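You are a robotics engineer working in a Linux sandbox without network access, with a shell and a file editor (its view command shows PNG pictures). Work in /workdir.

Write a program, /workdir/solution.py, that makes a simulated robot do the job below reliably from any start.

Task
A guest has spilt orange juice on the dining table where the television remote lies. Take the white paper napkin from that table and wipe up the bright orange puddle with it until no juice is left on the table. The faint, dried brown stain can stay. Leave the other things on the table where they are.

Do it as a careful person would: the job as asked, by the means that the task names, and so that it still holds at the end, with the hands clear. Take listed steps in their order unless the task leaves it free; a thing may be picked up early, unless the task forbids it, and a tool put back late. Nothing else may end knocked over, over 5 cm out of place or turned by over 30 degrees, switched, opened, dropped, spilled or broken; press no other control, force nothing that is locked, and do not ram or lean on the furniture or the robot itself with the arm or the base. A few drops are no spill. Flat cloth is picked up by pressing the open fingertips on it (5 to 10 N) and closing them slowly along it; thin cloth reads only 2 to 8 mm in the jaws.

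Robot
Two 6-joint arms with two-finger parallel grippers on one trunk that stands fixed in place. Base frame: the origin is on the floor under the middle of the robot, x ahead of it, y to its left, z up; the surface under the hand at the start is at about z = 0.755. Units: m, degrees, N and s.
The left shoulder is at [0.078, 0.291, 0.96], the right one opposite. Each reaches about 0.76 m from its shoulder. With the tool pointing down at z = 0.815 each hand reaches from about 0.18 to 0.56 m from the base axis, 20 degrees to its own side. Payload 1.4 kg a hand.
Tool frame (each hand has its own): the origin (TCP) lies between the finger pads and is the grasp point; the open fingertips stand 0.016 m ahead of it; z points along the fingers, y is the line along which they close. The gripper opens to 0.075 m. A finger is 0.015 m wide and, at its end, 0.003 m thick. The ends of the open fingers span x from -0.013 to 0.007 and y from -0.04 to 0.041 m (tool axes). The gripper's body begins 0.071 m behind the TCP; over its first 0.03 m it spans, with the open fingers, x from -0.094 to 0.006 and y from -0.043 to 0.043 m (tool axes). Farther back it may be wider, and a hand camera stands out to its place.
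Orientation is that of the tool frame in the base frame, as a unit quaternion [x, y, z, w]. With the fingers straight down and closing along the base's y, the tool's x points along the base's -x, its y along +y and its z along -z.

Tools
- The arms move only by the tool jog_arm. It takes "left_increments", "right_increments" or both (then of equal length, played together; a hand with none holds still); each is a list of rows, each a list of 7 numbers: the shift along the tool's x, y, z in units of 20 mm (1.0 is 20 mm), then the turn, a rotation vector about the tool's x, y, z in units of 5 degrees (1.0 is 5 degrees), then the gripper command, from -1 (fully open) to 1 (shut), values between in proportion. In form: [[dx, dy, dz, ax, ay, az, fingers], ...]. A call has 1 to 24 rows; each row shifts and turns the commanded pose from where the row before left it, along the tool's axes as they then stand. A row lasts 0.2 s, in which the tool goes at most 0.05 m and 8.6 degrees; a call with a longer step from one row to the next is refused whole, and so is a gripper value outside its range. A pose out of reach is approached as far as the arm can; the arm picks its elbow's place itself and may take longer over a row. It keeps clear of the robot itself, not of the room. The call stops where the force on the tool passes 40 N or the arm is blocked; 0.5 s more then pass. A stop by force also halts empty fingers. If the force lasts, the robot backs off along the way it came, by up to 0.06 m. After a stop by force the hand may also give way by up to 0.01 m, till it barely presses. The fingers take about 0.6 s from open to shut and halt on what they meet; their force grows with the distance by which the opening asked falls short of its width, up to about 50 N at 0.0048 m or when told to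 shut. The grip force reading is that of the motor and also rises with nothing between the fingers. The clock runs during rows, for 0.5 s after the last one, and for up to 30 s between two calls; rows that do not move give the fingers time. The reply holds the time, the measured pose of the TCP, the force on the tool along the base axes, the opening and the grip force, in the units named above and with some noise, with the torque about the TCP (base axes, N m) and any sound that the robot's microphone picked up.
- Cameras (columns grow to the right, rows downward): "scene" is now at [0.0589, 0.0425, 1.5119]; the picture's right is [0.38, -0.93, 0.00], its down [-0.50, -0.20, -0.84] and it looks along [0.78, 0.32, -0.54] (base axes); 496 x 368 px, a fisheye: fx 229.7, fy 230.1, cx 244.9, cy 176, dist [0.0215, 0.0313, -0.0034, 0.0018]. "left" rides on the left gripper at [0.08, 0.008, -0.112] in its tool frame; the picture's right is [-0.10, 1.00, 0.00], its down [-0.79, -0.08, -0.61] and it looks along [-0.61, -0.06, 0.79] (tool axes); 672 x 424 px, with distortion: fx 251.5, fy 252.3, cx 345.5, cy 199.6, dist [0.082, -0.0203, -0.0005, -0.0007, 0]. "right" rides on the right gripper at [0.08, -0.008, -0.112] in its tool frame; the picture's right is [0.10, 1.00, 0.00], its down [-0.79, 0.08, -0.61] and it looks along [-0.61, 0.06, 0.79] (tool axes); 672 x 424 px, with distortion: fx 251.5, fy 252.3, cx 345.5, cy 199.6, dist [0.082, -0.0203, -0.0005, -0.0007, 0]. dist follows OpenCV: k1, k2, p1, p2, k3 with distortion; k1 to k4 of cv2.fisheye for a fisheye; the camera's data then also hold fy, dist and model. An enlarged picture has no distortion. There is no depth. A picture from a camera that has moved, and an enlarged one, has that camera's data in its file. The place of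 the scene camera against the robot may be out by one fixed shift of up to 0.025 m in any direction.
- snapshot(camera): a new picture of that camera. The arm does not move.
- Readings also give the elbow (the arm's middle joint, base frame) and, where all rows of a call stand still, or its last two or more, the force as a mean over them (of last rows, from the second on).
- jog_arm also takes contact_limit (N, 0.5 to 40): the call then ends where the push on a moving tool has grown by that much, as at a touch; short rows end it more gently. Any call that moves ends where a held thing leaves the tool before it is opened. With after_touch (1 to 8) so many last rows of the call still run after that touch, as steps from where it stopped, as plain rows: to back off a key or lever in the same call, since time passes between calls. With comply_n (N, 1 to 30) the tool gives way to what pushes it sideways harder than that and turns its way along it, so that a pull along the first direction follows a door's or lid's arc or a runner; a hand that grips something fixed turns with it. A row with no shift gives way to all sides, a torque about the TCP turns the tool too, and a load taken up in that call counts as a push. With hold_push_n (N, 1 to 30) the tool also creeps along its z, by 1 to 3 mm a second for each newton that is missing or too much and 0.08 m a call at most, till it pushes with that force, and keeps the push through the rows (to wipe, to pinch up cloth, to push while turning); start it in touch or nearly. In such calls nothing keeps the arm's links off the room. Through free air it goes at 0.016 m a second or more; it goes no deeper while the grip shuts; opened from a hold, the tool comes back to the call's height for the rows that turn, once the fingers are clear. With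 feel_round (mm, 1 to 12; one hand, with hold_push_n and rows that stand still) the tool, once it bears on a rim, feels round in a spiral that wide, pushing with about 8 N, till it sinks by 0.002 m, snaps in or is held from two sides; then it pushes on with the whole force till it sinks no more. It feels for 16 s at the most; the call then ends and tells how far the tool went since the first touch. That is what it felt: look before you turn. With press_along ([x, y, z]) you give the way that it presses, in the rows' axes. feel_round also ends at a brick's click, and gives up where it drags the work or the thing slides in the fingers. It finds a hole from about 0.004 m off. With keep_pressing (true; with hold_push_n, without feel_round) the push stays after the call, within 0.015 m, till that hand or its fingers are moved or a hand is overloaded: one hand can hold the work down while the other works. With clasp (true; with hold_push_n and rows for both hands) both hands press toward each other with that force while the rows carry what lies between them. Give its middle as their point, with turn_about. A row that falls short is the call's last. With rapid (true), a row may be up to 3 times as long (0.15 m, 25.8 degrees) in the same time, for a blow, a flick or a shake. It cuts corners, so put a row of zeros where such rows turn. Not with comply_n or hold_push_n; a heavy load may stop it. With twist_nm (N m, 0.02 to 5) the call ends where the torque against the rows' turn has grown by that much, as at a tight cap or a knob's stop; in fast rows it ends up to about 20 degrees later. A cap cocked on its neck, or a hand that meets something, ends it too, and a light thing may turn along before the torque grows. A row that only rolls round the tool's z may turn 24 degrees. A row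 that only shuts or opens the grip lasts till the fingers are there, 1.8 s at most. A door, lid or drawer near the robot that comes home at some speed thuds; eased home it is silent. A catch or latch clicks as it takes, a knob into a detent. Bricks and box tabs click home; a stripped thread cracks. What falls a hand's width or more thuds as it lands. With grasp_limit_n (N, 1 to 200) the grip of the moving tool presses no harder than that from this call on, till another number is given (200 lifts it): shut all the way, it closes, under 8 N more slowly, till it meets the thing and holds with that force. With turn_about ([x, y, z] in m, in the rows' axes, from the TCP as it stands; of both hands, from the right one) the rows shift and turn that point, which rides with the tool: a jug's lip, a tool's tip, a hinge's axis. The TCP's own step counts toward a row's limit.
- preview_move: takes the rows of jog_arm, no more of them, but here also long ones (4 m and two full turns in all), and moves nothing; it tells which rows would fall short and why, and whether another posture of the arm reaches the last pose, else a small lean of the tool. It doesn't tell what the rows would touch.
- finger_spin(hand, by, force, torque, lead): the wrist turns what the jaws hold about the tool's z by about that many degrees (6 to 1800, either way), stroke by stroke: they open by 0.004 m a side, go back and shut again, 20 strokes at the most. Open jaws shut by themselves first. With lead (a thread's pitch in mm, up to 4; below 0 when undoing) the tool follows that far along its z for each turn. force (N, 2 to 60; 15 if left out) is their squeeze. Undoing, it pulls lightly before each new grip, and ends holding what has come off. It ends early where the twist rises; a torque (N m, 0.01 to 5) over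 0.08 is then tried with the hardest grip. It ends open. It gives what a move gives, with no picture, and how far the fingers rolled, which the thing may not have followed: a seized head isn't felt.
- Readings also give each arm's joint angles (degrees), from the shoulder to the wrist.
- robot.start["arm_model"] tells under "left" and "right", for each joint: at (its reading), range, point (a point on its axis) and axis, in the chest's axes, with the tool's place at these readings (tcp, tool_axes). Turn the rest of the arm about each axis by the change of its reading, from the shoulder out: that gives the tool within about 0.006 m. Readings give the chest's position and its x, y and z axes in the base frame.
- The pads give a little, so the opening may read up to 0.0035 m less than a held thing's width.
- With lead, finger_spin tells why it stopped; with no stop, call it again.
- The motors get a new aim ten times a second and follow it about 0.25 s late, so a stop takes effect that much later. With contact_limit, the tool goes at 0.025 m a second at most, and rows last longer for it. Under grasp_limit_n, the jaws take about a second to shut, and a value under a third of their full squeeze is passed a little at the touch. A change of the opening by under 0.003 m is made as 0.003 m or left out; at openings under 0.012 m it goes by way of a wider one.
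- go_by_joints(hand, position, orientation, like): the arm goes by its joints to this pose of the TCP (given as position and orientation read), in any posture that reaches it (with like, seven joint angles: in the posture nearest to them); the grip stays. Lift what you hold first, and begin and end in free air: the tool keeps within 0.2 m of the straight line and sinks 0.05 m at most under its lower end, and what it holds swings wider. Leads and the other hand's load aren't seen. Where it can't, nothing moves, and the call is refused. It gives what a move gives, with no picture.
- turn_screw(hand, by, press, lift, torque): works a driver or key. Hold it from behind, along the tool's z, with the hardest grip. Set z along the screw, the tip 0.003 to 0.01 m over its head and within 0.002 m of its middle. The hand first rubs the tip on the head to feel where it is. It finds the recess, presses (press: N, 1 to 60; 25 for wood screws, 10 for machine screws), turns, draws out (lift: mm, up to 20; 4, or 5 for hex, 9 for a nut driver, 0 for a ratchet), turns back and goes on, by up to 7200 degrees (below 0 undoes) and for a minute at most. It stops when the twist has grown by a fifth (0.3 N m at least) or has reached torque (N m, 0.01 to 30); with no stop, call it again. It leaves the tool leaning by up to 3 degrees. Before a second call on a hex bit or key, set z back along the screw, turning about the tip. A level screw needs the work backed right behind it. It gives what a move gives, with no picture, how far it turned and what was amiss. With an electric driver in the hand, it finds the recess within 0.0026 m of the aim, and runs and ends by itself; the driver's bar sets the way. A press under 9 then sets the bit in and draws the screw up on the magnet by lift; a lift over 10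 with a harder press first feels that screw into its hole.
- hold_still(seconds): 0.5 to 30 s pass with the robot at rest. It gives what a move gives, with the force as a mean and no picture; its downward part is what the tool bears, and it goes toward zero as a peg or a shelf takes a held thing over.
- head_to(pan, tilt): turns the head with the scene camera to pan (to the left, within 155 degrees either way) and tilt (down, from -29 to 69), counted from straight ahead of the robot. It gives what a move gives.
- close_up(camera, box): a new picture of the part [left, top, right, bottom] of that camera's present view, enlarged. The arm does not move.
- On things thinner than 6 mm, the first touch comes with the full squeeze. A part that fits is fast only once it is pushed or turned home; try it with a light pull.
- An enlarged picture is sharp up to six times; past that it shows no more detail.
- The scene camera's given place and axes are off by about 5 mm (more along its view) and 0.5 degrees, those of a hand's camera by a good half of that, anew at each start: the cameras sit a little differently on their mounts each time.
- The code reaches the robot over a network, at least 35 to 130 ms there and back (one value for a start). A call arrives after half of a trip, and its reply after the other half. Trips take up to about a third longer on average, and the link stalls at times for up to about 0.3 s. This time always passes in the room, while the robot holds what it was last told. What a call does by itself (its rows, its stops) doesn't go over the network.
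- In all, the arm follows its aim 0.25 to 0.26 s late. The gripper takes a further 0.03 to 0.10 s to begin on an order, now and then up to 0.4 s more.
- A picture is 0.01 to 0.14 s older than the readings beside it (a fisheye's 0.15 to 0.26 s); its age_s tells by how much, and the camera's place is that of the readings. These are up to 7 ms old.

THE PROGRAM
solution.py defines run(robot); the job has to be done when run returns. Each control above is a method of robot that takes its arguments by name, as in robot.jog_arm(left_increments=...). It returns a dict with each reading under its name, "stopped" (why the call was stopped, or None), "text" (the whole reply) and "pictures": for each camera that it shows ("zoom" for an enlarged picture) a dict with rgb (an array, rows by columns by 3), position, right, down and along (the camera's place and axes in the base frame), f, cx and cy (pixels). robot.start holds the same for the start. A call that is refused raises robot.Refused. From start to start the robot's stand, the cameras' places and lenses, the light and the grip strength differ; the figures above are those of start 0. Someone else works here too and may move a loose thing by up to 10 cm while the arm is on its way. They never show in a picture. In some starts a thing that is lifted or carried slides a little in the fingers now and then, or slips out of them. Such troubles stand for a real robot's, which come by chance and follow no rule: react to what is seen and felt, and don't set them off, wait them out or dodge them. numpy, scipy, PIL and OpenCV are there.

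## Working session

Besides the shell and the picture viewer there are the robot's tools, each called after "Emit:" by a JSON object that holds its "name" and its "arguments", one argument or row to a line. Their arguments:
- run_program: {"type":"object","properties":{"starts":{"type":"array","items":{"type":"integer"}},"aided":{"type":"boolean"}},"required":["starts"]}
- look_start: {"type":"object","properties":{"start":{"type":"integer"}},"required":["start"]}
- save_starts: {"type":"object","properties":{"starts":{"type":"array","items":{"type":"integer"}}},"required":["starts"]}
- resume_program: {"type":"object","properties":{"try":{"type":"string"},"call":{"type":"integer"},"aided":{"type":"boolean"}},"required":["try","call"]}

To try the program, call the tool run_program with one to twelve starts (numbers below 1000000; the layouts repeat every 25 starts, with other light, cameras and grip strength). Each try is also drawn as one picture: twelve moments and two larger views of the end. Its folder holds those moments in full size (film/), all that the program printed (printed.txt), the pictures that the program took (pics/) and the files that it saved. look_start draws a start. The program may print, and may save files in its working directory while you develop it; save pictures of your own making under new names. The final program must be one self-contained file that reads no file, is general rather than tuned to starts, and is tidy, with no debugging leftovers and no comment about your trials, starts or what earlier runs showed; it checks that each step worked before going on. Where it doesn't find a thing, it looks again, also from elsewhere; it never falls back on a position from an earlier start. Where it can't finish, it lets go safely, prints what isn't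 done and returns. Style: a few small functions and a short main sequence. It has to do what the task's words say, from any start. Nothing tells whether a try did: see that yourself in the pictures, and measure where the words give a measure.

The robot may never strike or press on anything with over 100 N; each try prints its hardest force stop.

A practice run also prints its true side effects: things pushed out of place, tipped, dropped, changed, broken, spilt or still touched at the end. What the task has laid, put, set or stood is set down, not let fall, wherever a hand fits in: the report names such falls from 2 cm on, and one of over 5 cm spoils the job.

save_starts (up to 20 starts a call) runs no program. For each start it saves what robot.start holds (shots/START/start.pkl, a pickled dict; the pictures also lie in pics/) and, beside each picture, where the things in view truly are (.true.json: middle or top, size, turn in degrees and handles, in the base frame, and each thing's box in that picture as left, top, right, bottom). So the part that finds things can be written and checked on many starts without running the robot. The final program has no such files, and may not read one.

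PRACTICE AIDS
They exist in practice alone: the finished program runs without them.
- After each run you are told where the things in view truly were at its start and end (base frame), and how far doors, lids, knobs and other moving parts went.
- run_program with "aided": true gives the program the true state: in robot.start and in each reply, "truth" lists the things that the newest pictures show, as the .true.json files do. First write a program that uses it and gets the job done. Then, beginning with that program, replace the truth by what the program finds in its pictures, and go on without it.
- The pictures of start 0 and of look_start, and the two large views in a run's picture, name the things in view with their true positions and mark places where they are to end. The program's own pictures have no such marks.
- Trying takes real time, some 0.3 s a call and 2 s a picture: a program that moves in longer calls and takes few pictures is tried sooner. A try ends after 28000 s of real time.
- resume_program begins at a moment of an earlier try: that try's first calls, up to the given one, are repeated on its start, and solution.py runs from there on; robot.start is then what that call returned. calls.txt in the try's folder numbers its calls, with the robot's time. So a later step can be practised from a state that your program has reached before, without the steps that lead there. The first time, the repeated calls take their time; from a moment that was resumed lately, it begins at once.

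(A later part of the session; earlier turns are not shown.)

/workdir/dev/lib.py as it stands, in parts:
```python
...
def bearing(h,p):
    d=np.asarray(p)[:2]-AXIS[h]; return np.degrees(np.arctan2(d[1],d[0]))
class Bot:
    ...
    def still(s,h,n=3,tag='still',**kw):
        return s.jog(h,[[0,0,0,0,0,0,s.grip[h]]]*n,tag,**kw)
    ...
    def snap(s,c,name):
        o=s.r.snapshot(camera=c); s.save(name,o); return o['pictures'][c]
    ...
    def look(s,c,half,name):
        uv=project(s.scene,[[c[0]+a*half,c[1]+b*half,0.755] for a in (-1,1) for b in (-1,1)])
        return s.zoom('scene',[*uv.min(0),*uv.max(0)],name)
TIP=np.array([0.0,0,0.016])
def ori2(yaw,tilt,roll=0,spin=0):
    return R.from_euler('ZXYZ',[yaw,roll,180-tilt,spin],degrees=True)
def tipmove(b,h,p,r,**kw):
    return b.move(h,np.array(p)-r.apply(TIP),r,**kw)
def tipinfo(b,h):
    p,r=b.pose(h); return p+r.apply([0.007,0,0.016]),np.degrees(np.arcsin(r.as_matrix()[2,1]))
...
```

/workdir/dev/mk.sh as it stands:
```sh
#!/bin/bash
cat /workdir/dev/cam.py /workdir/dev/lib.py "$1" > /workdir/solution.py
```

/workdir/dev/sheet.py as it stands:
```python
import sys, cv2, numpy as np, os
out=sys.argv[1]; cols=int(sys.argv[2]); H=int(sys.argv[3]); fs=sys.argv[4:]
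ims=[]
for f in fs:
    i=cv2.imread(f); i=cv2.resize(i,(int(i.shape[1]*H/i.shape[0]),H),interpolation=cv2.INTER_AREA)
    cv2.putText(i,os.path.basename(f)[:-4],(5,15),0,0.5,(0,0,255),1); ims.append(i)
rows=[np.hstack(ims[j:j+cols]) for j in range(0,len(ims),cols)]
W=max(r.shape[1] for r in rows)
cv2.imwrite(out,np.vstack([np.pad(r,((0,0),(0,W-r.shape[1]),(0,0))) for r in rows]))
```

Emit:
{"name": "run_program", "arguments": {
  "starts": [0,1,2],
  "aided": true
}}

```text
start 0: the program crashed; ended at 6 s after 5 calls; force stops 0; side effects: none; picture: runs/006_start0/film.png
truly, at the start (base frame, m): paper napkin middle [0.651, 0.143, 0.755], its own corners [[0.577, 0.02, 0.755], [0.769, 0.066, 0.755], [0.724, 0.259, 0.757], [0.532, 0.214, 0.755]], 100% lying open; remote power button middle [0.322, 0.134, 0.778], slid to -0.0 (shut 0.0, open 0.003); remote channel up button middle [0.328, 0.095, 0.778], slid to -0.0 (shut 0.0, open 0.003); remote channel down button middle [0.332, 0.066, 0.778], slid to -0.0 (shut 0.0, open 0.003); television remote middle [0.33, 0.08, 0.765], turned 8.0 degrees; remote volume down button middle [0.339, 0.015, 0.778], slid to -0.0 (shut 0.0, open 0.003); dollar coin middle [0.27, -0.12, 0.756], turned 20.0 degrees; remote volume up button middle [0.336, 0.037, 0.778], slid to -0.0 (shut 0.0, open 0.003); dollar coin middle [0.26, -0.2, 0.756], turned 80.0 degrees; plastic juice cup middle [0.35, -0.35, 0.801], turned 0.0 degrees
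truly, at the end (base frame, m): paper napkin middle [0.651, 0.143, 0.755], its own corners [[0.577, 0.02, 0.755], [0.769, 0.066, 0.755], [0.724, 0.259, 0.757], [0.532, 0.214, 0.755]], 100% lying open; plastic juice cup middle [0.35, -0.35, 0.801], turned 0.0 degrees; dollar coin middle [0.26, -0.2, 0.756], turned 80.0 degrees; remote power button middle [0.322, 0.134, 0.778], slid to -0.0 (shut 0.0, open 0.003); dollar coin middle [0.27, -0.12, 0.756], turned 20.0 degrees; remote channel up button middle [0.328, 0.095, 0.778], slid to -0.0 (shut 0.0, open 0.003); television remote middle [0.33, 0.08, 0.765], turned 8.0 degrees; remote channel down button middle [0.332, 0.066, 0.778], slid to -0.0 (shut 0.0, open 0.003); breakfast roll middle [0.6, -0.432, 0.778]; used breakfast plate middle [0.6, -0.43, 0.762], turned 0.0 degrees; remote volume up button middle [0.336, 0.037, 0.778], slid to -0.0 (shut 0.0, open 0.003); remote volume down button middle [0.339, 0.015, 0.778], slid to -0.0 (shut 0.0, open 0.003)
truly, parts that move: remote power button slides from 0 (shut) to 3 (open) mm: -0 at the start, -0 to -0 on the way, -0 at the end; remote channel up button slides from 0 (shut) to 3 (open) mm: -0 at the start, -0 to -0 on the way, -0 at the end; remote channel down button slides from 0 (shut) to 3 (open) mm: -0 at the start, -0 to -0 on the way, -0 at the end; remote volume down button slides from 0 (shut) to 3 (open) mm: -0 at the start, -0 to -0 on the way, -0 at the end; remote volume up button slides from 0 (shut) to 3 (open) mm: -0 at the start, -0 to -0 on the way, -0 at the end
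move     t=3.2 p=[0.2981 0.3595 1.0022] e=[-1.9 -0.5  2.2] er=[-0.4  0.1 -0.2] F=[-4.0, -1.0, -4.0] mF=None M=[0.02, -0.06, 0.03] gap=0.0751 gf=0.0 
move     t=5.3 p=[ 0.2986 -0.3599  0.9974] e=[-1.4  0.1 -2.6] er=[ 0.3 -0.3  0.4] F=[-4.8, 1.0, -2.7] mF=None M=[-0.09, 0.0, -0.06] gap=0.0751 gf=0.1 
Traceback (most recent call last):
  File "solution.py", line 94, in run
    tipmove(b,h,g+[0,0,0.12],ori2(yaw,T))
                             ~~~~^^^^^^^
  File "solution.py", line 81, in ori2
    return R.from_euler('ZXYZ',[yaw,roll,180-tilt,spin],degrees=True)
           ~~~~~~~~~~~~^^^^^^^^^^^^^^^^^^^^^^^^^^^^^^^^^^^^^^^^^^^^^^
  File "scipy/spatial/transform/_rotation.pyx", line 1413, in scipy.spatial.transform._rotation.Rotation.from_euler
ValueError: Expected axis specification to be a non-empty string of upto 3 characters, got ZXYZ

start 1: the program crashed; ended at 5 s after 5 calls; force stops 0; side effects: none; picture: runs/006_start1/film.png
truly, at the start (base frame, m): paper napkin middle [0.651, 0.043, 0.755], its own corners [[0.577, -0.08, 0.755], [0.769, -0.034, 0.755], [0.724, 0.159, 0.757], [0.532, 0.114, 0.755]], 100% lying open; remote power button middle [0.322, 0.034, 0.778], slid to -0.0 (shut 0.0, open 0.003); remote channel up button middle [0.328, -0.005, 0.778], slid to -0.0 (shut 0.0, open 0.003); remote channel down button middle [0.332, -0.034, 0.778], slid to -0.0 (shut 0.0, open 0.003); television remote middle [0.33, -0.02, 0.765], turned 8.0 degrees; dollar coin middle [0.27, -0.22, 0.756], turned 20.0 degrees; remote volume up button middle [0.336, -0.063, 0.778], slid to -0.0 (shut 0.0, open 0.003); remote volume down button middle [0.339, -0.085, 0.778], slid to -0.0 (shut 0.0, open 0.003); dollar coin middle [0.26, -0.3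, 0.756], turned 80.0 degrees; plastic juice cup middle [0.35, -0.45, 0.801], turned 0.0 degrees
truly, at the end (base frame, m): paper napkin middle [0.651, 0.043, 0.755], its own corners [[0.577, -0.08, 0.755], [0.769, -0.034, 0.755], [0.724, 0.159, 0.757], [0.532, 0.114, 0.755]], 100% lying open; plastic juice cup middle [0.35, -0.45, 0.801], turned 0.0 degrees; dollar coin middle [0.26, -0.3, 0.756], turned 80.0 degrees; dollar coin middle [0.27, -0.22, 0.756], turned 20.0 degrees; remote volume down button middle [0.339, -0.085, 0.778], slid to -0.0 (shut 0.0, open 0.003); remote volume up button middle [0.336, -0.063, 0.778], slid to -0.0 (shut 0.0, open 0.003); remote power button middle [0.322, 0.034, 0.778], slid to -0.0 (shut 0.0, open 0.003); remote channel down button middle [0.332, -0.034, 0.778], slid to -0.0 (shut 0.0, open 0.003); breakfast roll middle [0.6, -0.532, 0.778]; television remote middle [0.33, -0.02, 0.765], turned 8.0 degrees; remote channel up button middle [0.328, -0.005, 0.778], slid to -0.0 (shut 0.0, open 0.003); used breakfast plate middle [0.6, -0.53, 0.762], turned 0.0 degrees
truly, parts that move: remote power button slides from 0 (shut) to 3 (open) mm: -0 at the start, -0 to -0 on the way, -0 at the end; remote channel up button slides from 0 (shut) to 3 (open) mm: -0 at the start, -0 to -0 on the way, -0 at the end; remote channel down button slides from 0 (shut) to 3 (open) mm: -0 at the start, -0 to -0 on the way, -0 at the end; remote volume up button slides from 0 (shut) to 3 (open) mm: -0 at the start, -0 to -0 on the way, -0 at the end; remote volume down button slides from 0 (shut) to 3 (open) mm: -0 at the start, -0 to -0 on the way, -0 at the end
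move     t=3.5 p=[0.2982 0.3566 0.9989] e=[-1.8 -3.4 -1.1] er=[-0.2 -0.2 -0.2] F=[-4.4, -3.0, -3.9] mF=None M=[0.05, -0.06, 0.05] gap=0.0751 gf=0.1 
move     t=4.8 p=[ 0.2984 -0.3594  0.9978] e=[-1.6  0.6 -2.2] er=[-0.1  0.7  0.1] F=[-0.1, 0.3, -3.2] mF=None M=[-0.04, -0.05, -0.09] gap=0.0751 gf=0.1 
Traceback (most recent call last):
  File "solution.py", line 94, in run
    tipmove(b,h,g+[0,0,0.12],ori2(yaw,T))
                             ~~~~^^^^^^^
  File "solution.py", line 81, in ori2
    return R.from_euler('ZXYZ',[yaw,roll,180-tilt,spin],degrees=True)
           ~~~~~~~~~~~~^^^^^^^^^^^^^^^^^^^^^^^^^^^^^^^^^^^^^^^^^^^^^^
  File "scipy/spatial/transform/_rotation.pyx", line 1413, in scipy.spatial.transform._rotation.Rotation.from_euler
ValueError: Expected axis specification to be a non-empty string of upto 3 characters, got ZXYZ

start 2: the program crashed; ended at 5 s after 5 calls; force stops 0; side effects: none; picture: runs/006_start2/film.png
truly, at the start (base frame, m): paper napkin middle [0.651, 0.093, 0.755], its own corners [[0.577, -0.03, 0.755], [0.769, 0.016, 0.755], [0.724, 0.209, 0.757], [0.532, 0.164, 0.755]], 100% lying open; remote power button middle [0.322, 0.084, 0.778], slid to -0.0 (shut 0.0, open 0.003); dollar coin middle [0.27, -0.17, 0.756], turned 20.0 degrees; remote channel up button middle [0.328, 0.045, 0.778], slid to -0.0 (shut 0.0, open 0.003); dollar coin middle [0.26, -0.25, 0.756], turned 80.0 degrees; remote volume down button middle [0.339, -0.035, 0.778], slid to -0.0 (shut 0.0, open 0.003); remote channel down button middle [0.332, 0.016, 0.778], slid to -0.0 (shut 0.0, open 0.003); television remote middle [0.33, 0.03, 0.765], turned 8.0 degrees; remote volume up button middle [0.336, -0.013, 0.778], slid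 to -0.0 (shut 0.0, open 0.003); plastic juice cup middle [0.35, -0.4, 0.801], turned 0.0 degrees; breakfast roll middle [0.6, -0.482, 0.778]; used breakfast plate middle [0.6, -0.48, 0.762], turned 0.0 degrees
truly, at the end (base frame, m): paper napkin middle [0.651, 0.093, 0.755], its own corners [[0.577, -0.03, 0.755], [0.769, 0.016, 0.755], [0.724, 0.209, 0.757], [0.532, 0.164, 0.755]], 100% lying open; plastic juice cup middle [0.35, -0.4, 0.801], turned 0.0 degrees; dollar coin middle [0.26, -0.25, 0.756], turned 80.0 degrees; dollar coin middle [0.27, -0.17, 0.756], turned 20.0 degrees; remote power button middle [0.322, 0.084, 0.778], slid to -0.0 (shut 0.0, open 0.003); remote channel up button middle [0.328, 0.045, 0.778], slid to -0.0 (shut 0.0, open 0.003); breakfast roll middle [0.6, -0.482, 0.778]; remote volume down button middle [0.339, -0.035, 0.778], slid to -0.0 (shut 0.0, open 0.003); used breakfast plate middle [0.6, -0.48, 0.762], turned 0.0 degrees; television remote middle [0.33, 0.03, 0.765], turned 8.0 degrees; remote channel down button middle [0.332, 0.016, 0.778], slid to -0.0 (shut 0.0, open 0.003); remote volume up button middle [0.336, -0.013, 0.778], slid to -0.0 (shut 0.0, open 0.003)
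truly, parts that move: remote power button slides from 0 (shut) to 3 (open) mm: -0 at the start, -0 to -0 on the way, -0 at the end; remote channel up button slides from 0 (shut) to 3 (open) mm: -0 at the start, -0 to -0 on the way, -0 at the end; remote volume down button slides from 0 (shut) to 3 (open) mm: -0 at the start, -0 to -0 on the way, -0 at the end; remote channel down button slides from 0 (shut) to 3 (open) mm: -0 at the start, -0 to -0 on the way, -0 at the end; remote volume up button slides from 0 (shut) to 3 (open) mm: -0 at the start, -0 to -0 on the way, -0 at the end
move     t=3.3 p=[0.2993 0.3618 0.9957] e=[-0.7  1.8 -4.3] er=[ 0.   0.8 -0.2] F=[-2.2, -1.7, -3.9] mF=None M=[0.05, -0.01, 0.03] gap=0.075 gf=0.0 
move     t=5.0 p=[ 0.299  -0.3579  0.9968] e=[-1.   2.1 -3.2] er=[0.  0.6 0.2] F=[-1.3, 1.1, -2.7] mF=None M=[-0.04, -0.05, -0.08] gap=0.075 gf=0.1 
Traceback (most recent call last):
  File "solution.py", line 94, in run
    tipmove(b,h,g+[0,0,0.12],ori2(yaw,T))
                             ~~~~^^^^^^^
  File "solution.py", line 81, in ori2
    return R.from_euler('ZXYZ',[yaw,roll,180-tilt,spin],degrees=True)
           ~~~~~~~~~~~~^^^^^^^^^^^^^^^^^^^^^^^^^^^^^^^^^^^^^^^^^^^^^^
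  File "scipy/spatial/transform/_rotation.pyx", line 1413, in scipy.spatial.transform._rotation.Rotation.from_euler
ValueError: Expected axis specification to be a non-empty string of upto 3 characters, got ZXYZ
```

```bash
cd /workdir; sed -i "s/return R.from_euler('ZXYZ',\[yaw,roll,180-tilt,spin\],degrees=True)/return R.from_euler('ZXY',[yaw,roll,180-tilt],degrees=True)*R.from_euler('z',spin,degrees=True)/" dev/lib.py
cat > dev/fake.py <<'E'
"""Kinematic stand-in, only to catch programming slips."""
import sys, os, pickle, json, runpy, numpy as np, tempfile
from scipy.spatial.transform import Rotation as R
sys.path.insert(0,'/workdir/dev'); import kin
class Fake:
    class Refused(Exception): pass
    def __init__(s):
        s.start=pickle.load(open('/workdir/shots/0/start.pkl','rb')); s.t=0
        s.c={h:[np.array(s.start[h+'_position']),R.from_quat(s.start[h+'_orientation'])] for h in('left','right')}
        s.g={'left':-1,'right':-1}; s.q={h:None for h in s.c}
        s.s0=pickle.load(open('/workdir/runs/004_start0/s0.pkl','rb')); s.z0=pickle.load(open('/workdir/runs/004_start0/z0.pkl','rb'))
    def out(s,pics=None):
        o=dict(s.s0); o['pictures']=pics or {}; o['time_s']=s.t; o['text']=''; o['stopped']=None
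        for h,(p,r) in s.c.items():
            tip=p+r.apply([0,0,0.016]); pen=max(0,0.755-tip[2])
            o[h+'_position']=list(p+[0,0,pen]); o[h+'_orientation']=list(r.as_quat()); o[h+'_finger_gap']=max(0.003,0.0375*(1-s.g[h]))
            o[h+'_contact_force']=o[h+'_mean force']=[0,0,pen*220]
        return o
    def jog_arm(s,left_increments=None,right_increments=None,**k):
        for h,rows in(('left',left_increments),('right',right_increments)):
            if rows is None: continue
            json.dumps(rows); assert 1<=len(rows)<=24
            for w in rows:
                assert len(w)==7 and -1<=w[6]<=1 and np.linalg.norm(w[:3])<=2.5 and (np.linalg.norm(w[3:6])*5<=8.6),w
                p,r=s.c[h]; s.c[h]=[p+r.apply(np.array(w[:3])*.02),r*R.from_rotvec(np.radians(np.array(w[3:6])*5))]; s.g[h]=w[6]; s.t+=.2
            q,e=kin.ik(h,s.c[h][0],s.c[h][1].as_matrix(),s.q[h]); s.q[h]=q
            if e>2e-3: print('FAKE: out of reach',h,s.c[h][0].round(3),e,file=sys.stderr)
        s.t+=.6; return s.out()
    def head_to(s,pan,tilt): return s.out()
    def hold_still(s,seconds): return s.out()
    def snapshot(s,camera): return s.out({camera:(s.s0 if camera=='scene' else s.start)['pictures'][camera]})
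    def close_up(s,camera,box): json.dumps(box); return s.out(s.z0['pictures'])
if __name__=='__main__':
    os.chdir(tempfile.mkdtemp()); f=Fake(); runpy.run_path('/workdir/solution.py')['run'](f); print('FAKE ok',f.t,file=sys.stderr)
E
dev/mk.sh dev/e3.py; python3 dev/fake.py >/dev/null
```

```text
Traceback (most recent call last):
  File "/workdir/dev/fake.py", line 34, in <module>
    os.chdir(tempfile.mkdtemp()); f=Fake(); runpy.run_path('/workdir/solution.py')['run'](f); print('FAKE ok',f.t,file=sys.stderr)
                                            ~~~~~~~~~~~~~~~~~~~~~~~~~~~~~~~~~~~~~~~~~~~~~^^^
  File "/workdir/solution.py", line 90, in run
    b=Bot(robot); b.park(); h='left'
                  ~~~~~~^^
  File "/workdir/solution.py", line 74, in park
    s.move('left',[0.30,0.36,1.0],ori(10,0)); s.move('right',[0.30,-0.36,1.0],ori(-10,0))
    ~~~~~~^^^^^^^^^^^^^^^^^^^^^^^^^^^^^^^^^^
  File "/workdir/solution.py", line 60, in move
    s.jog(h,rows[i:i+24],tag,**kw)
    ~~~~~^^^^^^^^^^^^^^^^^^^^^^^^^
  File "/workdir/solution.py", line 55, in jog
    s.last=s.r.jog_arm(**{h+'_increments':rows},**kw); s.rep(tag,h); return s.last
                                                       ~~~~~^^^^^^^
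  File "/workdir/solution.py", line 51, in rep
    print(f"{tag:8s} t={l['time_s']:.1f} p={p.round(4)} e={((p-c)*1000).round(1)} er={np.degrees((rc.inv()*r).as_rotvec()).round(1)} F={l[h+'_contact_force']} mF={l.get(h+'_mean force')} M={l[h+'_moment']} gap={l[h+'_finger_gap']} gf={l[h+'_grasp_force']} {l['stopped'] or ''}")
                                                                                                                                                                                              ~^^^^^^^^^^^^^
KeyError: 'left_moment'
```

```bash
cd /workdir; python3 - <<'E'
import pickle
d=pickle.load(open('runs/004_start0/s0.pkl','rb')); print([k for k in d]); print(d['text'])
E
sed -i "s/o=dict(s.s0);/o={**s.start,**s.s0};/" dev/fake.py; python3 dev/fake.py >/dev/null
```

```text
['stopped', 'text', 'taken', 'truth', 'pictures']
taken
FAKE ok 32.99999999999998
```

Emit:
{"name": "run_program", "arguments": {
  "starts": [0,1,2],
  "aided": true
}}

```text
start 0: the program ran to its end; ended at 47 s after 34 calls; force stops 0; side effects: left napkin is still touched; left napkin was laid on the spill, not wiped over it; picture: runs/007_start0/film.png
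truly, at the start (base frame, m): paper napkin middle [0.651, 0.143, 0.755], its own corners [[0.577, 0.02, 0.755], [0.769, 0.066, 0.755], [0.724, 0.259, 0.757], [0.532, 0.214, 0.755]], 100% lying open; remote power button middle [0.322, 0.134, 0.778], slid to -0.0 (shut 0.0, open 0.003); remote channel up button middle [0.328, 0.095, 0.778], slid to -0.0 (shut 0.0, open 0.003); remote channel down button middle [0.332, 0.066, 0.778], slid to -0.0 (shut 0.0, open 0.003); television remote middle [0.33, 0.08, 0.765], turned 8.0 degrees; remote volume down button middle [0.339, 0.015, 0.778], slid to -0.0 (shut 0.0, open 0.003); dollar coin middle [0.27, -0.12, 0.756], turned 20.0 degrees; remote volume up button middle [0.336, 0.037, 0.778], slid to -0.0 (shut 0.0, open 0.003); dollar coin middle [0.26, -0.2, 0.756], turned 80.0 degrees; plastic juice cup middle [0.35, -0.35, 0.801], turned 0.0 degrees
truly, at the end (base frame, m): paper napkin middle [0.571, 0.163, 0.895], its own corners [[0.517, 0.168, 0.841], [0.606, 0.14, 0.794], [0.56, 0.192, 0.834], [0.502, 0.196, 0.919]], 24% lying open; plastic juice cup middle [0.35, -0.35, 0.801], turned 0.0 degrees; dollar coin middle [0.26, -0.2, 0.756], turned 80.0 degrees; remote power button middle [0.322, 0.134, 0.778], slid to -0.0 (shut 0.0, open 0.003); remote channel up button middle [0.328, 0.095, 0.778], slid to -0.0 (shut 0.0, open 0.003); remote channel down button middle [0.332, 0.066, 0.778], slid to -0.0 (shut 0.0, open 0.003); television remote middle [0.33, 0.08, 0.765], turned 8.0 degrees; remote volume up button middle [0.336, 0.037, 0.778], slid to -0.0 (shut 0.0, open 0.003); remote volume down button middle [0.339, 0.015, 0.778], slid to -0.0 (shut 0.0, open 0.003); dollar coin middle [0.27, -0.12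, 0.756], turned 20.0 degrees; breakfast roll middle [0.6, -0.432, 0.778]; used breakfast plate middle [0.6, -0.43, 0.762], turned 0.0 degrees; bunch of keys middle [0.9, 0.12, 0.758], turned 70.0 degrees
truly, parts that move: remote power button slides from 0 (shut) to 3 (open) mm: -0 at the start, -0 to -0 on the way, -0 at the end; remote channel up button slides from 0 (shut) to 3 (open) mm: -0 at the start, -0 to -0 on the way, -0 at the end; remote channel down button slides from 0 (shut) to 3 (open) mm: -0 at the start, -0 to -0 on the way, -0 at the end; remote volume down button slides from 0 (shut) to 3 (open) mm: -0 at the start, -0 to -0 on the way, -0 at the end; remote volume up button slides from 0 (shut) to 3 (open) mm: -0 at the start, -0 to -0 on the way, -0 at the end
03, -0.09] gap=0.0751 gf=0.1 
   ROLL 4 read 2.99 z 752.34
r6       t=17.4 p=[0.6061 0.1523 0.7706] e=[15.9 -5.3 25.6] er=[ 1.1 -4.1 -1.3] F=[-7.0, 3.4, 5.9] mF=None M=[-0.35, 0.05, -0.12] gap=0.0751 gf=0.1 
   ROLL 6 read 4.37 z 753.38
r8       t=18.2 p=[0.6071 0.1513 0.7725] e=[17.  -5.8 27.5] er=[ 1.  -4.5 -1.6] F=[0.7, 0.4, 6.3] mF=None M=[-0.27, 0.08, -0.05] gap=0.0751 gf=0.1 
   ROLL 8 read 6.28 z 755.36
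r4       t=18.9 p=[0.6082 0.1521 0.7707] e=[17.9 -6.  25.6] er=[-0.4 -4.6 -0.5] F=[3.8, -1.8, 5.6] mF=None M=[-0.16, 0.1, -0.05] gap=0.0749 gf=0.1 
   ROLL 4 read 4.08 z 753.50
r0       t=19.7 p=[0.608  0.1536 0.7705] e=[17.4 -5.4 25.4] er=[-0.6 -4.5  0.4] F=[3.7, -1.6, 4.3] mF=None M=[0.24, -0.07, 0.03] gap=0.0751 gf=0.1 
   ROLL 0 read 0.74 z 753.24
r-4      t=20.5 p=[0.6096 0.1548 0.7715] e=[18.8 -5.2 26.4] er=[-1.  -4.8  1.4] F=[-0.1, 0.1, 6.3] mF=None M=[0.35, -0.08, 0.06] gap=0.0749 gf=0.1 
   ROLL -4 read -2.39 z 754.27
r-8      t=21.3 p=[0.6114 0.1563 0.7733] e=[20.3 -4.6 28.3] er=[-0.6 -5.2  1.7] F=[-4.8, 0.3, 6.6] mF=None M=[0.32, -0.19, 0.1] gap=0.0749 gf=0.0 
   ROLL -8 read -6.65 z 756.20
LEVEL 1.299999999999967 0.0006406028602796602
move     t=22.3 p=[0.5833 0.1632 0.7836] e=[ -7.2   4.5 -15.5] er=[ 0.4  2.1 -0.3] F=[1.8, 0.8, -1.6] mF=None M=[-0.05, 0.0, -0.02] gap=0.0751 gf=0.0 
move     t=24.3 p=[0.6103 0.1562 0.7694] e=[19.8 -2.5 34.3] er=[-0.4 -4.7 -0.3] F=[-2.5, 0.6, 6.1] mF=None M=[0.08, 0.02, 0.02] gap=0.0751 gf=0.0 
(array([0.61308802, 0.15594532, 0.75216161]), np.float64(1.4876245539758688))
still    t=25.5 p=[0.6103 0.1562 0.7694] e=[19.8 -2.5 34.3] er=[-0.4 -4.7 -0.3] F=[-2.2, 0.5, 6.7] mF=[-2.14, 0.84, 6.76] M=[0.09, 0.02, 0.05] gap=0.0751 gf=0.0 
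close    t=39.1 p=[0.615  0.1557 0.7688] e=[24.5 -3.  33.7] er=[-0.9 -6.1 -0. ] F=[-2.1, 1.2, 5.8] mF=[-0.68, 0.56, 6.66] M=[0.02, 0.02, 0.0] gap=0.0378 gf=0.1 
(array([0.61822318, 0.15549836, 0.75163694]), np.float64(2.0235111670566375))
close    t=42.2 p=[0.6152 0.1554 0.7688] e=[24.7 -3.3 33.7] er=[-0.8 -6.2 -0.2] F=[-1.9, 0.6, 6.0] mF=[-1.15, 0.66, 5.82] M=[-0.03, -0.01, -0.04] gap=0.0022 gf=32.8 
(array([0.61845101, 0.15515588, 0.75164275]), np.float64(1.8947934866147982))
move     t=44.7 p=[0.5871 0.1625 0.8077] e=[ -3.4   3.8 -11.4] er=[-0.7  1.2 -0.1] F=[-5.8, 3.0, -2.6] mF=None M=[0.0, -0.09, -0.04] gap=0.0022 gf=32.9 
move     t=47.0 p=[0.56   0.1596 0.9583] e=[ -0.5   0.9 -10.8] er=[-0.3  0.8 -0.1] F=[7.2, -0.5, -0.2] mF=None M=[-0.06, -0.07, -0.05] gap=0.0022 gf=33.0

start 1: the program ran to its end; ended at 36 s after 34 calls; force stops 0; side effects: left napkin is still touched; left napkin was laid on the spill, not wiped over it; picture: runs/007_start1/film.png
truly, at the start (base frame, m): paper napkin middle [0.651, 0.043, 0.755], its own corners [[0.577, -0.08, 0.755], [0.769, -0.034, 0.755], [0.724, 0.159, 0.757], [0.532, 0.114, 0.755]], 100% lying open; remote power button middle [0.322, 0.034, 0.778], slid to -0.0 (shut 0.0, open 0.003); remote channel up button middle [0.328, -0.005, 0.778], slid to -0.0 (shut 0.0, open 0.003); remote channel down button middle [0.332, -0.034, 0.778], slid to -0.0 (shut 0.0, open 0.003); television remote middle [0.33, -0.02, 0.765], turned 8.0 degrees; dollar coin middle [0.27, -0.22, 0.756], turned 20.0 degrees; remote volume up button middle [0.336, -0.063, 0.778], slid to -0.0 (shut 0.0, open 0.003); remote volume down button middle [0.339, -0.085, 0.778], slid to -0.0 (shut 0.0, open 0.003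); dollar coin middle [0.26, -0.3, 0.756], turned 80.0 degrees; plastic juice cup middle [0.35, -0.45, 0.801], turned 0.0 degrees
truly, at the end (base frame, m): paper napkin middle [0.575, 0.066, 0.896], its own corners [[0.552, 0.069, 0.837], [0.573, 0.067, 0.794], [0.612, 0.103, 0.838], [0.491, 0.071, 0.923]], 22% lying open; plastic juice cup middle [0.35, -0.45, 0.801], turned 0.0 degrees; dollar coin middle [0.26, -0.3, 0.756], turned 80.0 degrees; dollar coin middle [0.27, -0.22, 0.756], turned 20.0 degrees; remote power button middle [0.322, 0.034, 0.778], slid to -0.0 (shut 0.0, open 0.003); remote channel up button middle [0.328, -0.005, 0.778], slid to -0.0 (shut 0.0, open 0.003); remote channel down button middle [0.332, -0.034, 0.778], slid to -0.0 (shut 0.0, open 0.003); television remote middle [0.33, -0.02, 0.765], turned 8.0 degrees; remote volume up button middle [0.336, -0.063, 0.778], slid to -0.0 (shut 0.0, open 0.003); remote volume down button middle [0.339, -0.085, 0.778], slid to -0.0 (shut 0.0, open 0.003); bunch of keys middle [0.9, 0.02, 0.758], turned 70.0 degrees; breakfast roll middle [0.6, -0.532, 0.778]; used breakfast plate middle [0.6, -0.53, 0.762], turned 0.0 degrees
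truly, parts that move: remote power button slides from 0 (shut) to 3 (open) mm: -0 at the start, -0 to -0 on the way, -0 at the end; remote channel up button slides from 0 (shut) to 3 (open) mm: -0 at the start, -0 to -0 on the way, -0 at the end; remote channel down button slides from 0 (shut) to 3 (open) mm: -0 at the start, -0 to -0 on the way, -0 at the end; remote volume up button slides from 0 (shut) to 3 (open) mm: -0 at the start, -0 to -0 on the way, -0 at the end; remote volume down button slides from 0 (shut) to 3 (open) mm: -0 at the start, -0 to -0 on the way, -0 at the end
None M=[-0.3, 0.15, -0.06] gap=0.0748 gf=0.0 
   ROLL 6 read 4.41 z 761.22
r8       t=17.5 p=[0.6114 0.0563 0.7799] e=[18.5 -9.8 34.9] er=[ 0.9 -5.3 -1.8] F=[-4.6, 3.0, 6.0] mF=None M=[-0.3, 0.17, -0.1] gap=0.0748 gf=0.1 
   ROLL 8 read 6.31 z 762.80
r4       t=18.2 p=[0.6123 0.0585 0.7785] e=[19.  -8.5 33.4] er=[-0.1 -5.4 -0.7] F=[-6.0, 3.6, 5.2] mF=None M=[-0.13, 0.01, 0.02] gap=0.0748 gf=0.0 
   ROLL 4 read 3.78 z 761.33
r0       t=19.0 p=[0.6134 0.0597 0.7762] e=[19.7 -8.2 31.1] er=[-0.4 -5.5  0.2] F=[-3.2, 1.5, 4.6] mF=None M=[0.13, -0.01, -0.01] gap=0.0751 gf=0.1 
   ROLL 0 read 0.45 z 759.00
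r-4      t=19.7 p=[0.6143 0.0612 0.7783] e=[20.2 -7.6 33.2] er=[-1.2 -5.5  1.1] F=[4.3, -2.7, 6.4] mF=None M=[0.3, -0.09, 0.07] gap=0.0748 gf=0.0 
   ROLL -4 read -2.38 z 761.11
r-8      t=20.5 p=[0.6144 0.0631 0.7804] e=[19.9 -6.6 35.4] er=[-0.8 -5.4  1.8] F=[-6.2, 1.5, 6.2] mF=None M=[0.34, -0.08, 0.04] gap=0.0748 gf=0.0 
   ROLL -8 read -6.44 z 763.31
LEVEL 0.4999999999999698 0.00026706752963353517
move     t=21.5 p=[0.5879 0.0713 0.7833] e=[ -5.7   3.5 -15.8] er=[ 0.3  2.1 -0.5] F=[-0.8, 0.5, -3.3] mF=None M=[-0.05, -0.05, -0.02] gap=0.0751 gf=0.1 
move     t=23.5 p=[0.6141 0.0604 0.776 ] e=[20.5 -7.4 40.9] er=[-0.4 -5.3 -0.3] F=[3.1, -1.8, 8.8] mF=None M=[0.12, 0.16, 0.07] gap=0.0751 gf=0.0 
(array([0.61688483, 0.05942605, 0.75878674]), np.float64(0.6478960280767163))
still    t=24.7 p=[0.6152 0.0603 0.7758] e=[21.6 -7.5 40.7] er=[-0.3 -5.6 -0.4] F=[-0.1, -0.3, 9.1] mF=[1.36, -0.41, 7.91] M=[0.03, 0.14, -0.04] gap=0.0751 gf=0.0 
close    t=27.7 p=[0.618  0.0589 0.7756] e=[24.4 -8.9 40.5] er=[-0.3 -6.4 -0.2] F=[-6.7, 2.6, 7.3] mF=[-2.61, 1.22, 7.38] M=[-0.03, -0.04, -0.02] gap=0.0367 gf=0.2 
(array([0.62108961, 0.05779245, 0.75844693]), np.float64(0.6506963856671476))
close    t=31.5 p=[0.6203 0.0581 0.7762] e=[26.7 -9.7 41.1] er=[-0.3 -7.  -0.2] F=[3.0, -0.4, 7.5] mF=[-0.14, 0.37, 6.97] M=[0.03, 0.06, 0.02] gap=0.002 gf=57.0 
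(array([0.62355276, 0.0569241 , 0.75908168]), np.float64(0.6596704956173748))
move     t=34.0 p=[0.5925 0.0704 0.8061] e=[ -1.1   2.6 -13. ] er=[-0.3  1.  -0.2] F=[3.9, -1.2, -2.7] mF=None M=[0.0, -0.05, 0.0] gap=0.002 gf=56.7 
move     t=36.2 p=[0.5642 0.0699 0.9598] e=[ 0.6  2.1 -9.3] er=[ 0.1 -0.1  0. ] F=[-4.7, 3.1, -0.4] mF=None M=[-0.08, -0.06, -0.1] gap=0.002 gf=57.0 
      >> left hand out of reach, approached as far as the arm can: row 8 (row 8: the arm can't take that pose from this posture; short by 0.011 m and 0.0 degrees)

start 2: the program ran to its end; ended at 37 s after 34 calls; force stops 0; side effects: left napkin is still touched; left napkin was laid on the spill, not wiped over it; picture: runs/007_start2/film.png
truly, at the start (base frame, m): paper napkin middle [0.651, 0.093, 0.755], its own corners [[0.577, -0.03, 0.755], [0.769, 0.016, 0.755], [0.724, 0.209, 0.757], [0.532, 0.164, 0.755]], 100% lying open; remote power button middle [0.322, 0.084, 0.778], slid to -0.0 (shut 0.0, open 0.003); dollar coin middle [0.27, -0.17, 0.756], turned 20.0 degrees; remote channel up button middle [0.328, 0.045, 0.778], slid to -0.0 (shut 0.0, open 0.003); dollar coin middle [0.26, -0.25, 0.756], turned 80.0 degrees; remote volume down button middle [0.339, -0.035, 0.778], slid to -0.0 (shut 0.0, open 0.003); remote channel down button middle [0.332, 0.016, 0.778], slid to -0.0 (shut 0.0, open 0.003); television remote middle [0.33, 0.03, 0.765], turned 8.0 degrees; remote volume up button middle [0.336, -0.013, 0.778], slid to -0.0 (shut 0.0, open 0.003); plastic juice cup middle [0.35, -0.4, 0.801], turned 0.0 degrees; breakfast roll middle [0.6, -0.482, 0.778]; used breakfast plate middle [0.6, -0.48, 0.762], turned 0.0 degrees
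truly, at the end (base frame, m): paper napkin middle [0.57, 0.119, 0.9], its own corners [[0.522, 0.136, 0.851], [0.608, 0.122, 0.804], [0.599, 0.112, 0.828], [0.497, 0.117, 0.915]], 21% lying open; plastic juice cup middle [0.35, -0.4, 0.801], turned 0.0 degrees; dollar coin middle [0.26, -0.25, 0.756], turned 80.0 degrees; remote power button middle [0.322, 0.084, 0.778], slid to -0.0 (shut 0.0, open 0.003); remote channel up button middle [0.328, 0.045, 0.778], slid to -0.0 (shut 0.0, open 0.003); dollar coin middle [0.27, -0.17, 0.756], turned 20.0 degrees; remote channel down button middle [0.332, 0.016, 0.778], slid to -0.0 (shut 0.0, open 0.003); television remote middle [0.33, 0.03, 0.765], turned 8.0 degrees; remote volume up button middle [0.336, -0.013, 0.778], slid to -0.0 (shut 0.0, open 0.003); remote volume down button middle [0.339, -0.035, 0.778], slid to -0.0 (shut 0.0, open 0.003); breakfast roll middle [0.6, -0.482, 0.778]; bunch of keys middle [0.9, 0.07, 0.758], turned 70.0 degrees; used breakfast plate middle [0.6, -0.48, 0.762], turned 0.0 degrees
truly, parts that move: remote power button slides from 0 (shut) to 3 (open) mm: -0 at the start, -0 to -0 on the way, -0 at the end; remote channel up button slides from 0 (shut) to 3 (open) mm: -0 at the start, -0 to -0 on the way, -0 at the end; remote volume down button slides from 0 (shut) to 3 (open) mm: -0 at the start, -0 to -0 on the way, -0 at the end; remote channel down button slides from 0 (shut) to 3 (open) mm: -0 at the start, -0 to -0 on the way, -0 at the end; remote volume up button slides from 0 (shut) to 3 (open) mm: -0 at the start, -0 to -0 on the way, -0 at the end
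, 0.19, -0.09] gap=0.075 gf=0.0 
   ROLL 4 read 2.48 z 755.69
r6       t=16.8 p=[0.6103 0.1038 0.7744] e=[18.8 -8.5 29.4] er=[ 1.4 -5.1 -1.3] F=[1.9, 0.2, 5.7] mF=None M=[-0.36, 0.22, -0.11] gap=0.0748 gf=0.1 
   ROLL 6 read 4.09 z 757.22
r8       t=17.6 p=[0.6104 0.1026 0.7758] e=[19.  -9.2 30.8] er=[ 1.  -5.2 -1.6] F=[-8.2, 4.7, 6.3] mF=None M=[-0.23, 0.01, -0.08] gap=0.0748 gf=0.0 
   ROLL 8 read 6.29 z 758.69
r4       t=18.3 p=[0.6106 0.1045 0.7746] e=[18.9 -8.2 29.5] er=[-0.2 -5.  -0.5] F=[-1.6, -0.7, 4.1] mF=None M=[-0.06, -0.03, 0.04] gap=0.075 gf=0.0 
   ROLL 4 read 3.93 z 757.41
r0       t=19.1 p=[0.6104 0.1061 0.7731] e=[18.4 -7.6 28. ] er=[-0.5 -5.   0.4] F=[-2.1, -0.3, 5.8] mF=None M=[0.26, -0.1, 0.08] gap=0.0748 gf=0.0 
   ROLL 0 read 0.59 z 755.87
r-4      t=19.9 p=[0.6121 0.1071 0.7748] e=[19.8 -7.5 29.7] er=[-1.  -5.3  1.4] F=[1.1, -1.6, 6.4] mF=None M=[0.39, -0.07, 0.08] gap=0.0748 gf=0.0 
   ROLL -4 read -2.46 z 757.60
r-8      t=20.6 p=[0.6131 0.1088 0.7773] e=[20.4 -6.7 32.3] er=[-0.5 -5.5  1.5] F=[0.0, -1.3, 6.5] mF=None M=[0.33, -0.07, 0.09] gap=0.0748 gf=0.0 
   ROLL -8 read -6.81 z 760.22
LEVEL 0.999999999999968 0.00026664004286193845
move     t=21.6 p=[0.5864 0.1154 0.7862] e=[ -5.5   2.  -12.9] er=[ 0.4  1.2 -0.2] F=[1.9, -0.1, -3.6] mF=None M=[-0.08, 0.02, -0.05] gap=0.075 gf=0.1 
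move     t=23.6 p=[0.6117 0.108  0.7722] e=[19.8 -5.4 37.1] er=[-0.4 -5.1 -0.3] F=[-0.9, 0.7, 6.9] mF=None M=[0.13, 0.01, 0.05] gap=0.075 gf=0.2 
(array([0.61454731, 0.10740242, 0.75497979]), np.float64(1.1819976711238473))
still    t=24.8 p=[0.6117 0.1081 0.7722] e=[19.8 -5.3 37.1] er=[-0.5 -5.2 -0.3] F=[-0.3, 0.9, 7.1] mF=[-1.08, 0.44, 7.5] M=[0.19, 0.02, 0.07] gap=0.075 gf=0.1 
close    t=28.4 p=[0.6162 0.1069 0.772 ] e=[24.3 -6.5 36.9] er=[-0.5 -6.3 -0.1] F=[0.6, -0.4, 7.4] mF=[-2.44, 1.16, 7.27] M=[0.04, -0.02, -0.01] gap=0.0365 gf=0.1 
(array([0.61940122, 0.10624696, 0.75484408]), np.float64(1.411086354162288))
close    t=31.7 p=[0.6174 0.1062 0.772 ] e=[25.5 -7.2 36.9] er=[-0.5 -6.6 -0.1] F=[-5.2, 2.9, 6.0] mF=[-3.75, 1.68, 6.49] M=[-0.04, -0.08, 0.0] gap=0.0018 gf=50.5 
(array([0.62066983, 0.10549989, 0.75485888]), np.float64(1.3452582478236055))
move     t=34.2 p=[0.5886 0.1167 0.8074] e=[ -3.3   3.3 -11.7] er=[-0.3  1.2 -0.2] F=[-1.3, 1.3, -2.7] mF=None M=[0.03, -0.04, 0.03] gap=0.0018 gf=51.3 
move     t=36.4 p=[0.5625 0.1165 0.9636] e=[ 0.6  3.1 -5.5] er=[ 0.   0.6 -0.2] F=[-9.5, 3.0, -4.6] mF=None M=[-0.03, -0.1, -0.02] gap=0.0018 gf=50.9
```

```bash
cd /workdir; grep ROLL runs/007_start0/printed.txt | tr '\n' ';'; echo; sed -n 24,30p runs/007_start0/calls.txt; python3 dev/sheet.py dev/t.png 4 270 $(for s in 0 1 2; do ls runs/007_start$s/pics/*left.png | tail -n 3; ls runs/007_start$s/pics/*zoom.png; done)
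```

```text
   ROLL -8 read -7.33 z 756.76;   ROLL -6 read -6.72 z 756.55;   ROLL -4 read -4.62 z 755.68;   ROLL -2 read -2.55 z 754.84;   ROLL 0 read -0.44 z 753.52;   ROLL 2 read 1.54 z 752.82;   ROLL 4 read 2.99 z 752.34;   ROLL 6 read 4.37 z 753.38;   ROLL 8 read 6.28 z 755.36;   ROLL 4 read 4.08 z 753.50;   ROLL 0 read 0.74 z 753.24;   ROLL -4 read -2.39 z 754.27;   ROLL -8 read -6.65 z 756.20;
24 25.5 s jog_arm
25 25.6 s snapshot
26 39.1 s jog_arm
27 39.1 s snapshot
28 42.2 s jog_arm
29 42.3 s snapshot
30 44.7 s jog_arm
```

View /workdir/dev/t.png

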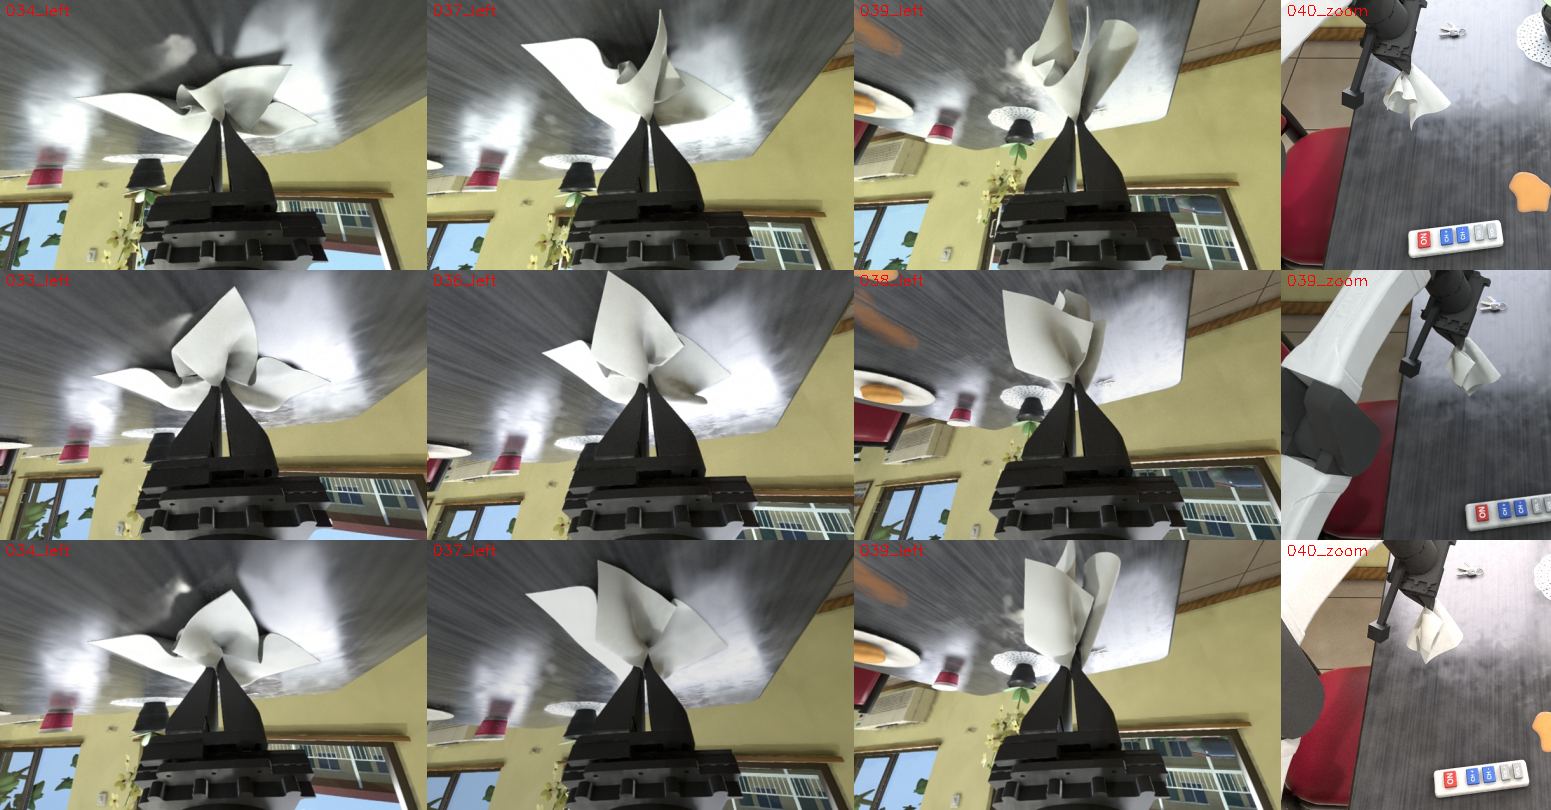

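```bash
cd /workdir; cat >> dev/lib.py <<'E'
_log=open('log.txt','w')
def print(*a):
    _log.write(' '.join(str(x) for x in a)+'\n'); _log.flush()
E
cat > dev/e4.py <<'E'
def run(robot):
    b=Bot(robot); h='left'; b.grip[h]=1
    b.scene=robot.snapshot(camera='scene')['pictures']['scene']
    P=np.array([0.43,-0.06,0.755]); yaw=bearing(h,P); r=ori2(yaw,22)
    def aside():
        p=b.cmd[h][0]+b.cmd[h][1].apply(TIP)
        tipmove(b,h,[p[0],p[1],0.92],r); tipmove(b,h,[0.5,0.15,0.92],r); b.look(P,0.15,'z')
    aside()
    tipmove(b,h,P+[0.01,0.10,0.16],r)
    tipmove(b,h,P+[0.01,0.09,0.02],r,step=0.02); b.snap(h,'l'); b.look(P,0.18,'z')
    tipmove(b,h,P+[0.0,0.09,-0.02],r,step=0.01); b.still(h); print(tipinfo(b,h)); b.snap(h,'l')
    tipmove(b,h,P+[0.0,0.0,-0.02],r,step=0.01); print(tipinfo(b,h)); b.snap(h,'l'); b.look(P,0.18,'z')
    tipmove(b,h,P+[0.0,-0.09,-0.02],r,step=0.01); print(tipinfo(b,h)); b.snap(h,'l'); b.look(P,0.18,'z')
    aside(); b.snap(h,'l')
E
dev/mk.sh dev/e4.py; python3 dev/fake.py >/dev/null
```

```text
FAKE: out of reach left [ 0.426 -0.146  0.935] 0.022234594004343015
FAKE ok 18.99999999999998
```

Emit:
{"name": "resume_program", "arguments": {
  "try": "runs/007_start0",
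  "call": 32
}}

```text
start 0: the program ran to its end; ended at 65 s after 21 calls; force stops 0; side effects: left napkin is still touched; picture: runs/008_start0/film.png
truly, at the start (base frame, m): paper napkin middle [0.651, 0.143, 0.755], its own corners [[0.577, 0.02, 0.755], [0.769, 0.066, 0.755], [0.724, 0.259, 0.757], [0.532, 0.214, 0.755]], 100% lying open; remote power button middle [0.322, 0.134, 0.778], slid to -0.0 (shut 0.0, open 0.003); remote channel up button middle [0.328, 0.095, 0.778], slid to -0.0 (shut 0.0, open 0.003); remote channel down button middle [0.332, 0.066, 0.778], slid to -0.0 (shut 0.0, open 0.003); television remote middle [0.33, 0.08, 0.765], turned 8.0 degrees; remote volume down button middle [0.339, 0.015, 0.778], slid to -0.0 (shut 0.0, open 0.003); dollar coin middle [0.27, -0.12, 0.756], turned 20.0 degrees; remote volume up button middle [0.336, 0.037, 0.778], slid to -0.0 (shut 0.0, open 0.003); dollar coin middle [0.26, -0.2, 0.756], turned 80.0 degrees; plastic juice cup middle [0.35, -0.35, 0.801], turned 0.0 degrees
truly, at the end (base frame, m): paper napkin middle [0.489, 0.108, 0.783], its own corners [[0.426, 0.097, 0.755], [0.448, 0.022, 0.755], [0.501, 0.046, 0.755], [0.445, 0.167, 0.781]], 36% lying open; remote power button middle [0.322, 0.134, 0.778], slid to -0.0 (shut 0.0, open 0.003); remote channel up button middle [0.328, 0.095, 0.778], slid to -0.0 (shut 0.0, open 0.003); remote channel down button middle [0.332, 0.066, 0.778], slid to -0.0 (shut 0.0, open 0.003); television remote middle [0.33, 0.08, 0.765], turned 8.0 degrees; remote volume up button middle [0.336, 0.037, 0.778], slid to -0.0 (shut 0.0, open 0.003); plastic juice cup middle [0.35, -0.35, 0.801], turned 0.0 degrees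; remote volume down button middle [0.339, 0.015, 0.778], slid to -0.0 (shut 0.0, open 0.003); dollar coin middle [0.26, -0.2, 0.756], turned 80.0 degrees; dollar coin middle [0.27, -0.12, 0.756], turned 20.0 degrees; breakfast roll middle [0.6, -0.432, 0.778]; used breakfast plate middle [0.6, -0.43, 0.762], turned 0.0 degrees; bunch of keys middle [0.9, 0.12, 0.758], turned 70.0 degrees
truly, parts that move: remote power button slides from 0 (shut) to 3 (open) mm: -0 at the start, -0 to -0 on the way, -0 at the end; remote channel up button slides from 0 (shut) to 3 (open) mm: -0 at the start, -0 to -0 on the way, -0 at the end; remote channel down button slides from 0 (shut) to 3 (open) mm: -0 at the start, -0 to -0 on the way, -0 at the end; remote volume down button slides from 0 (shut) to 3 (open) mm: -0 at the start, -0 to -0 on the way, -0 at the end; remote volume up button slides from 0 (shut) to 3 (open) mm: -0 at the start, -0 to -0 on the way, -0 at the end
```

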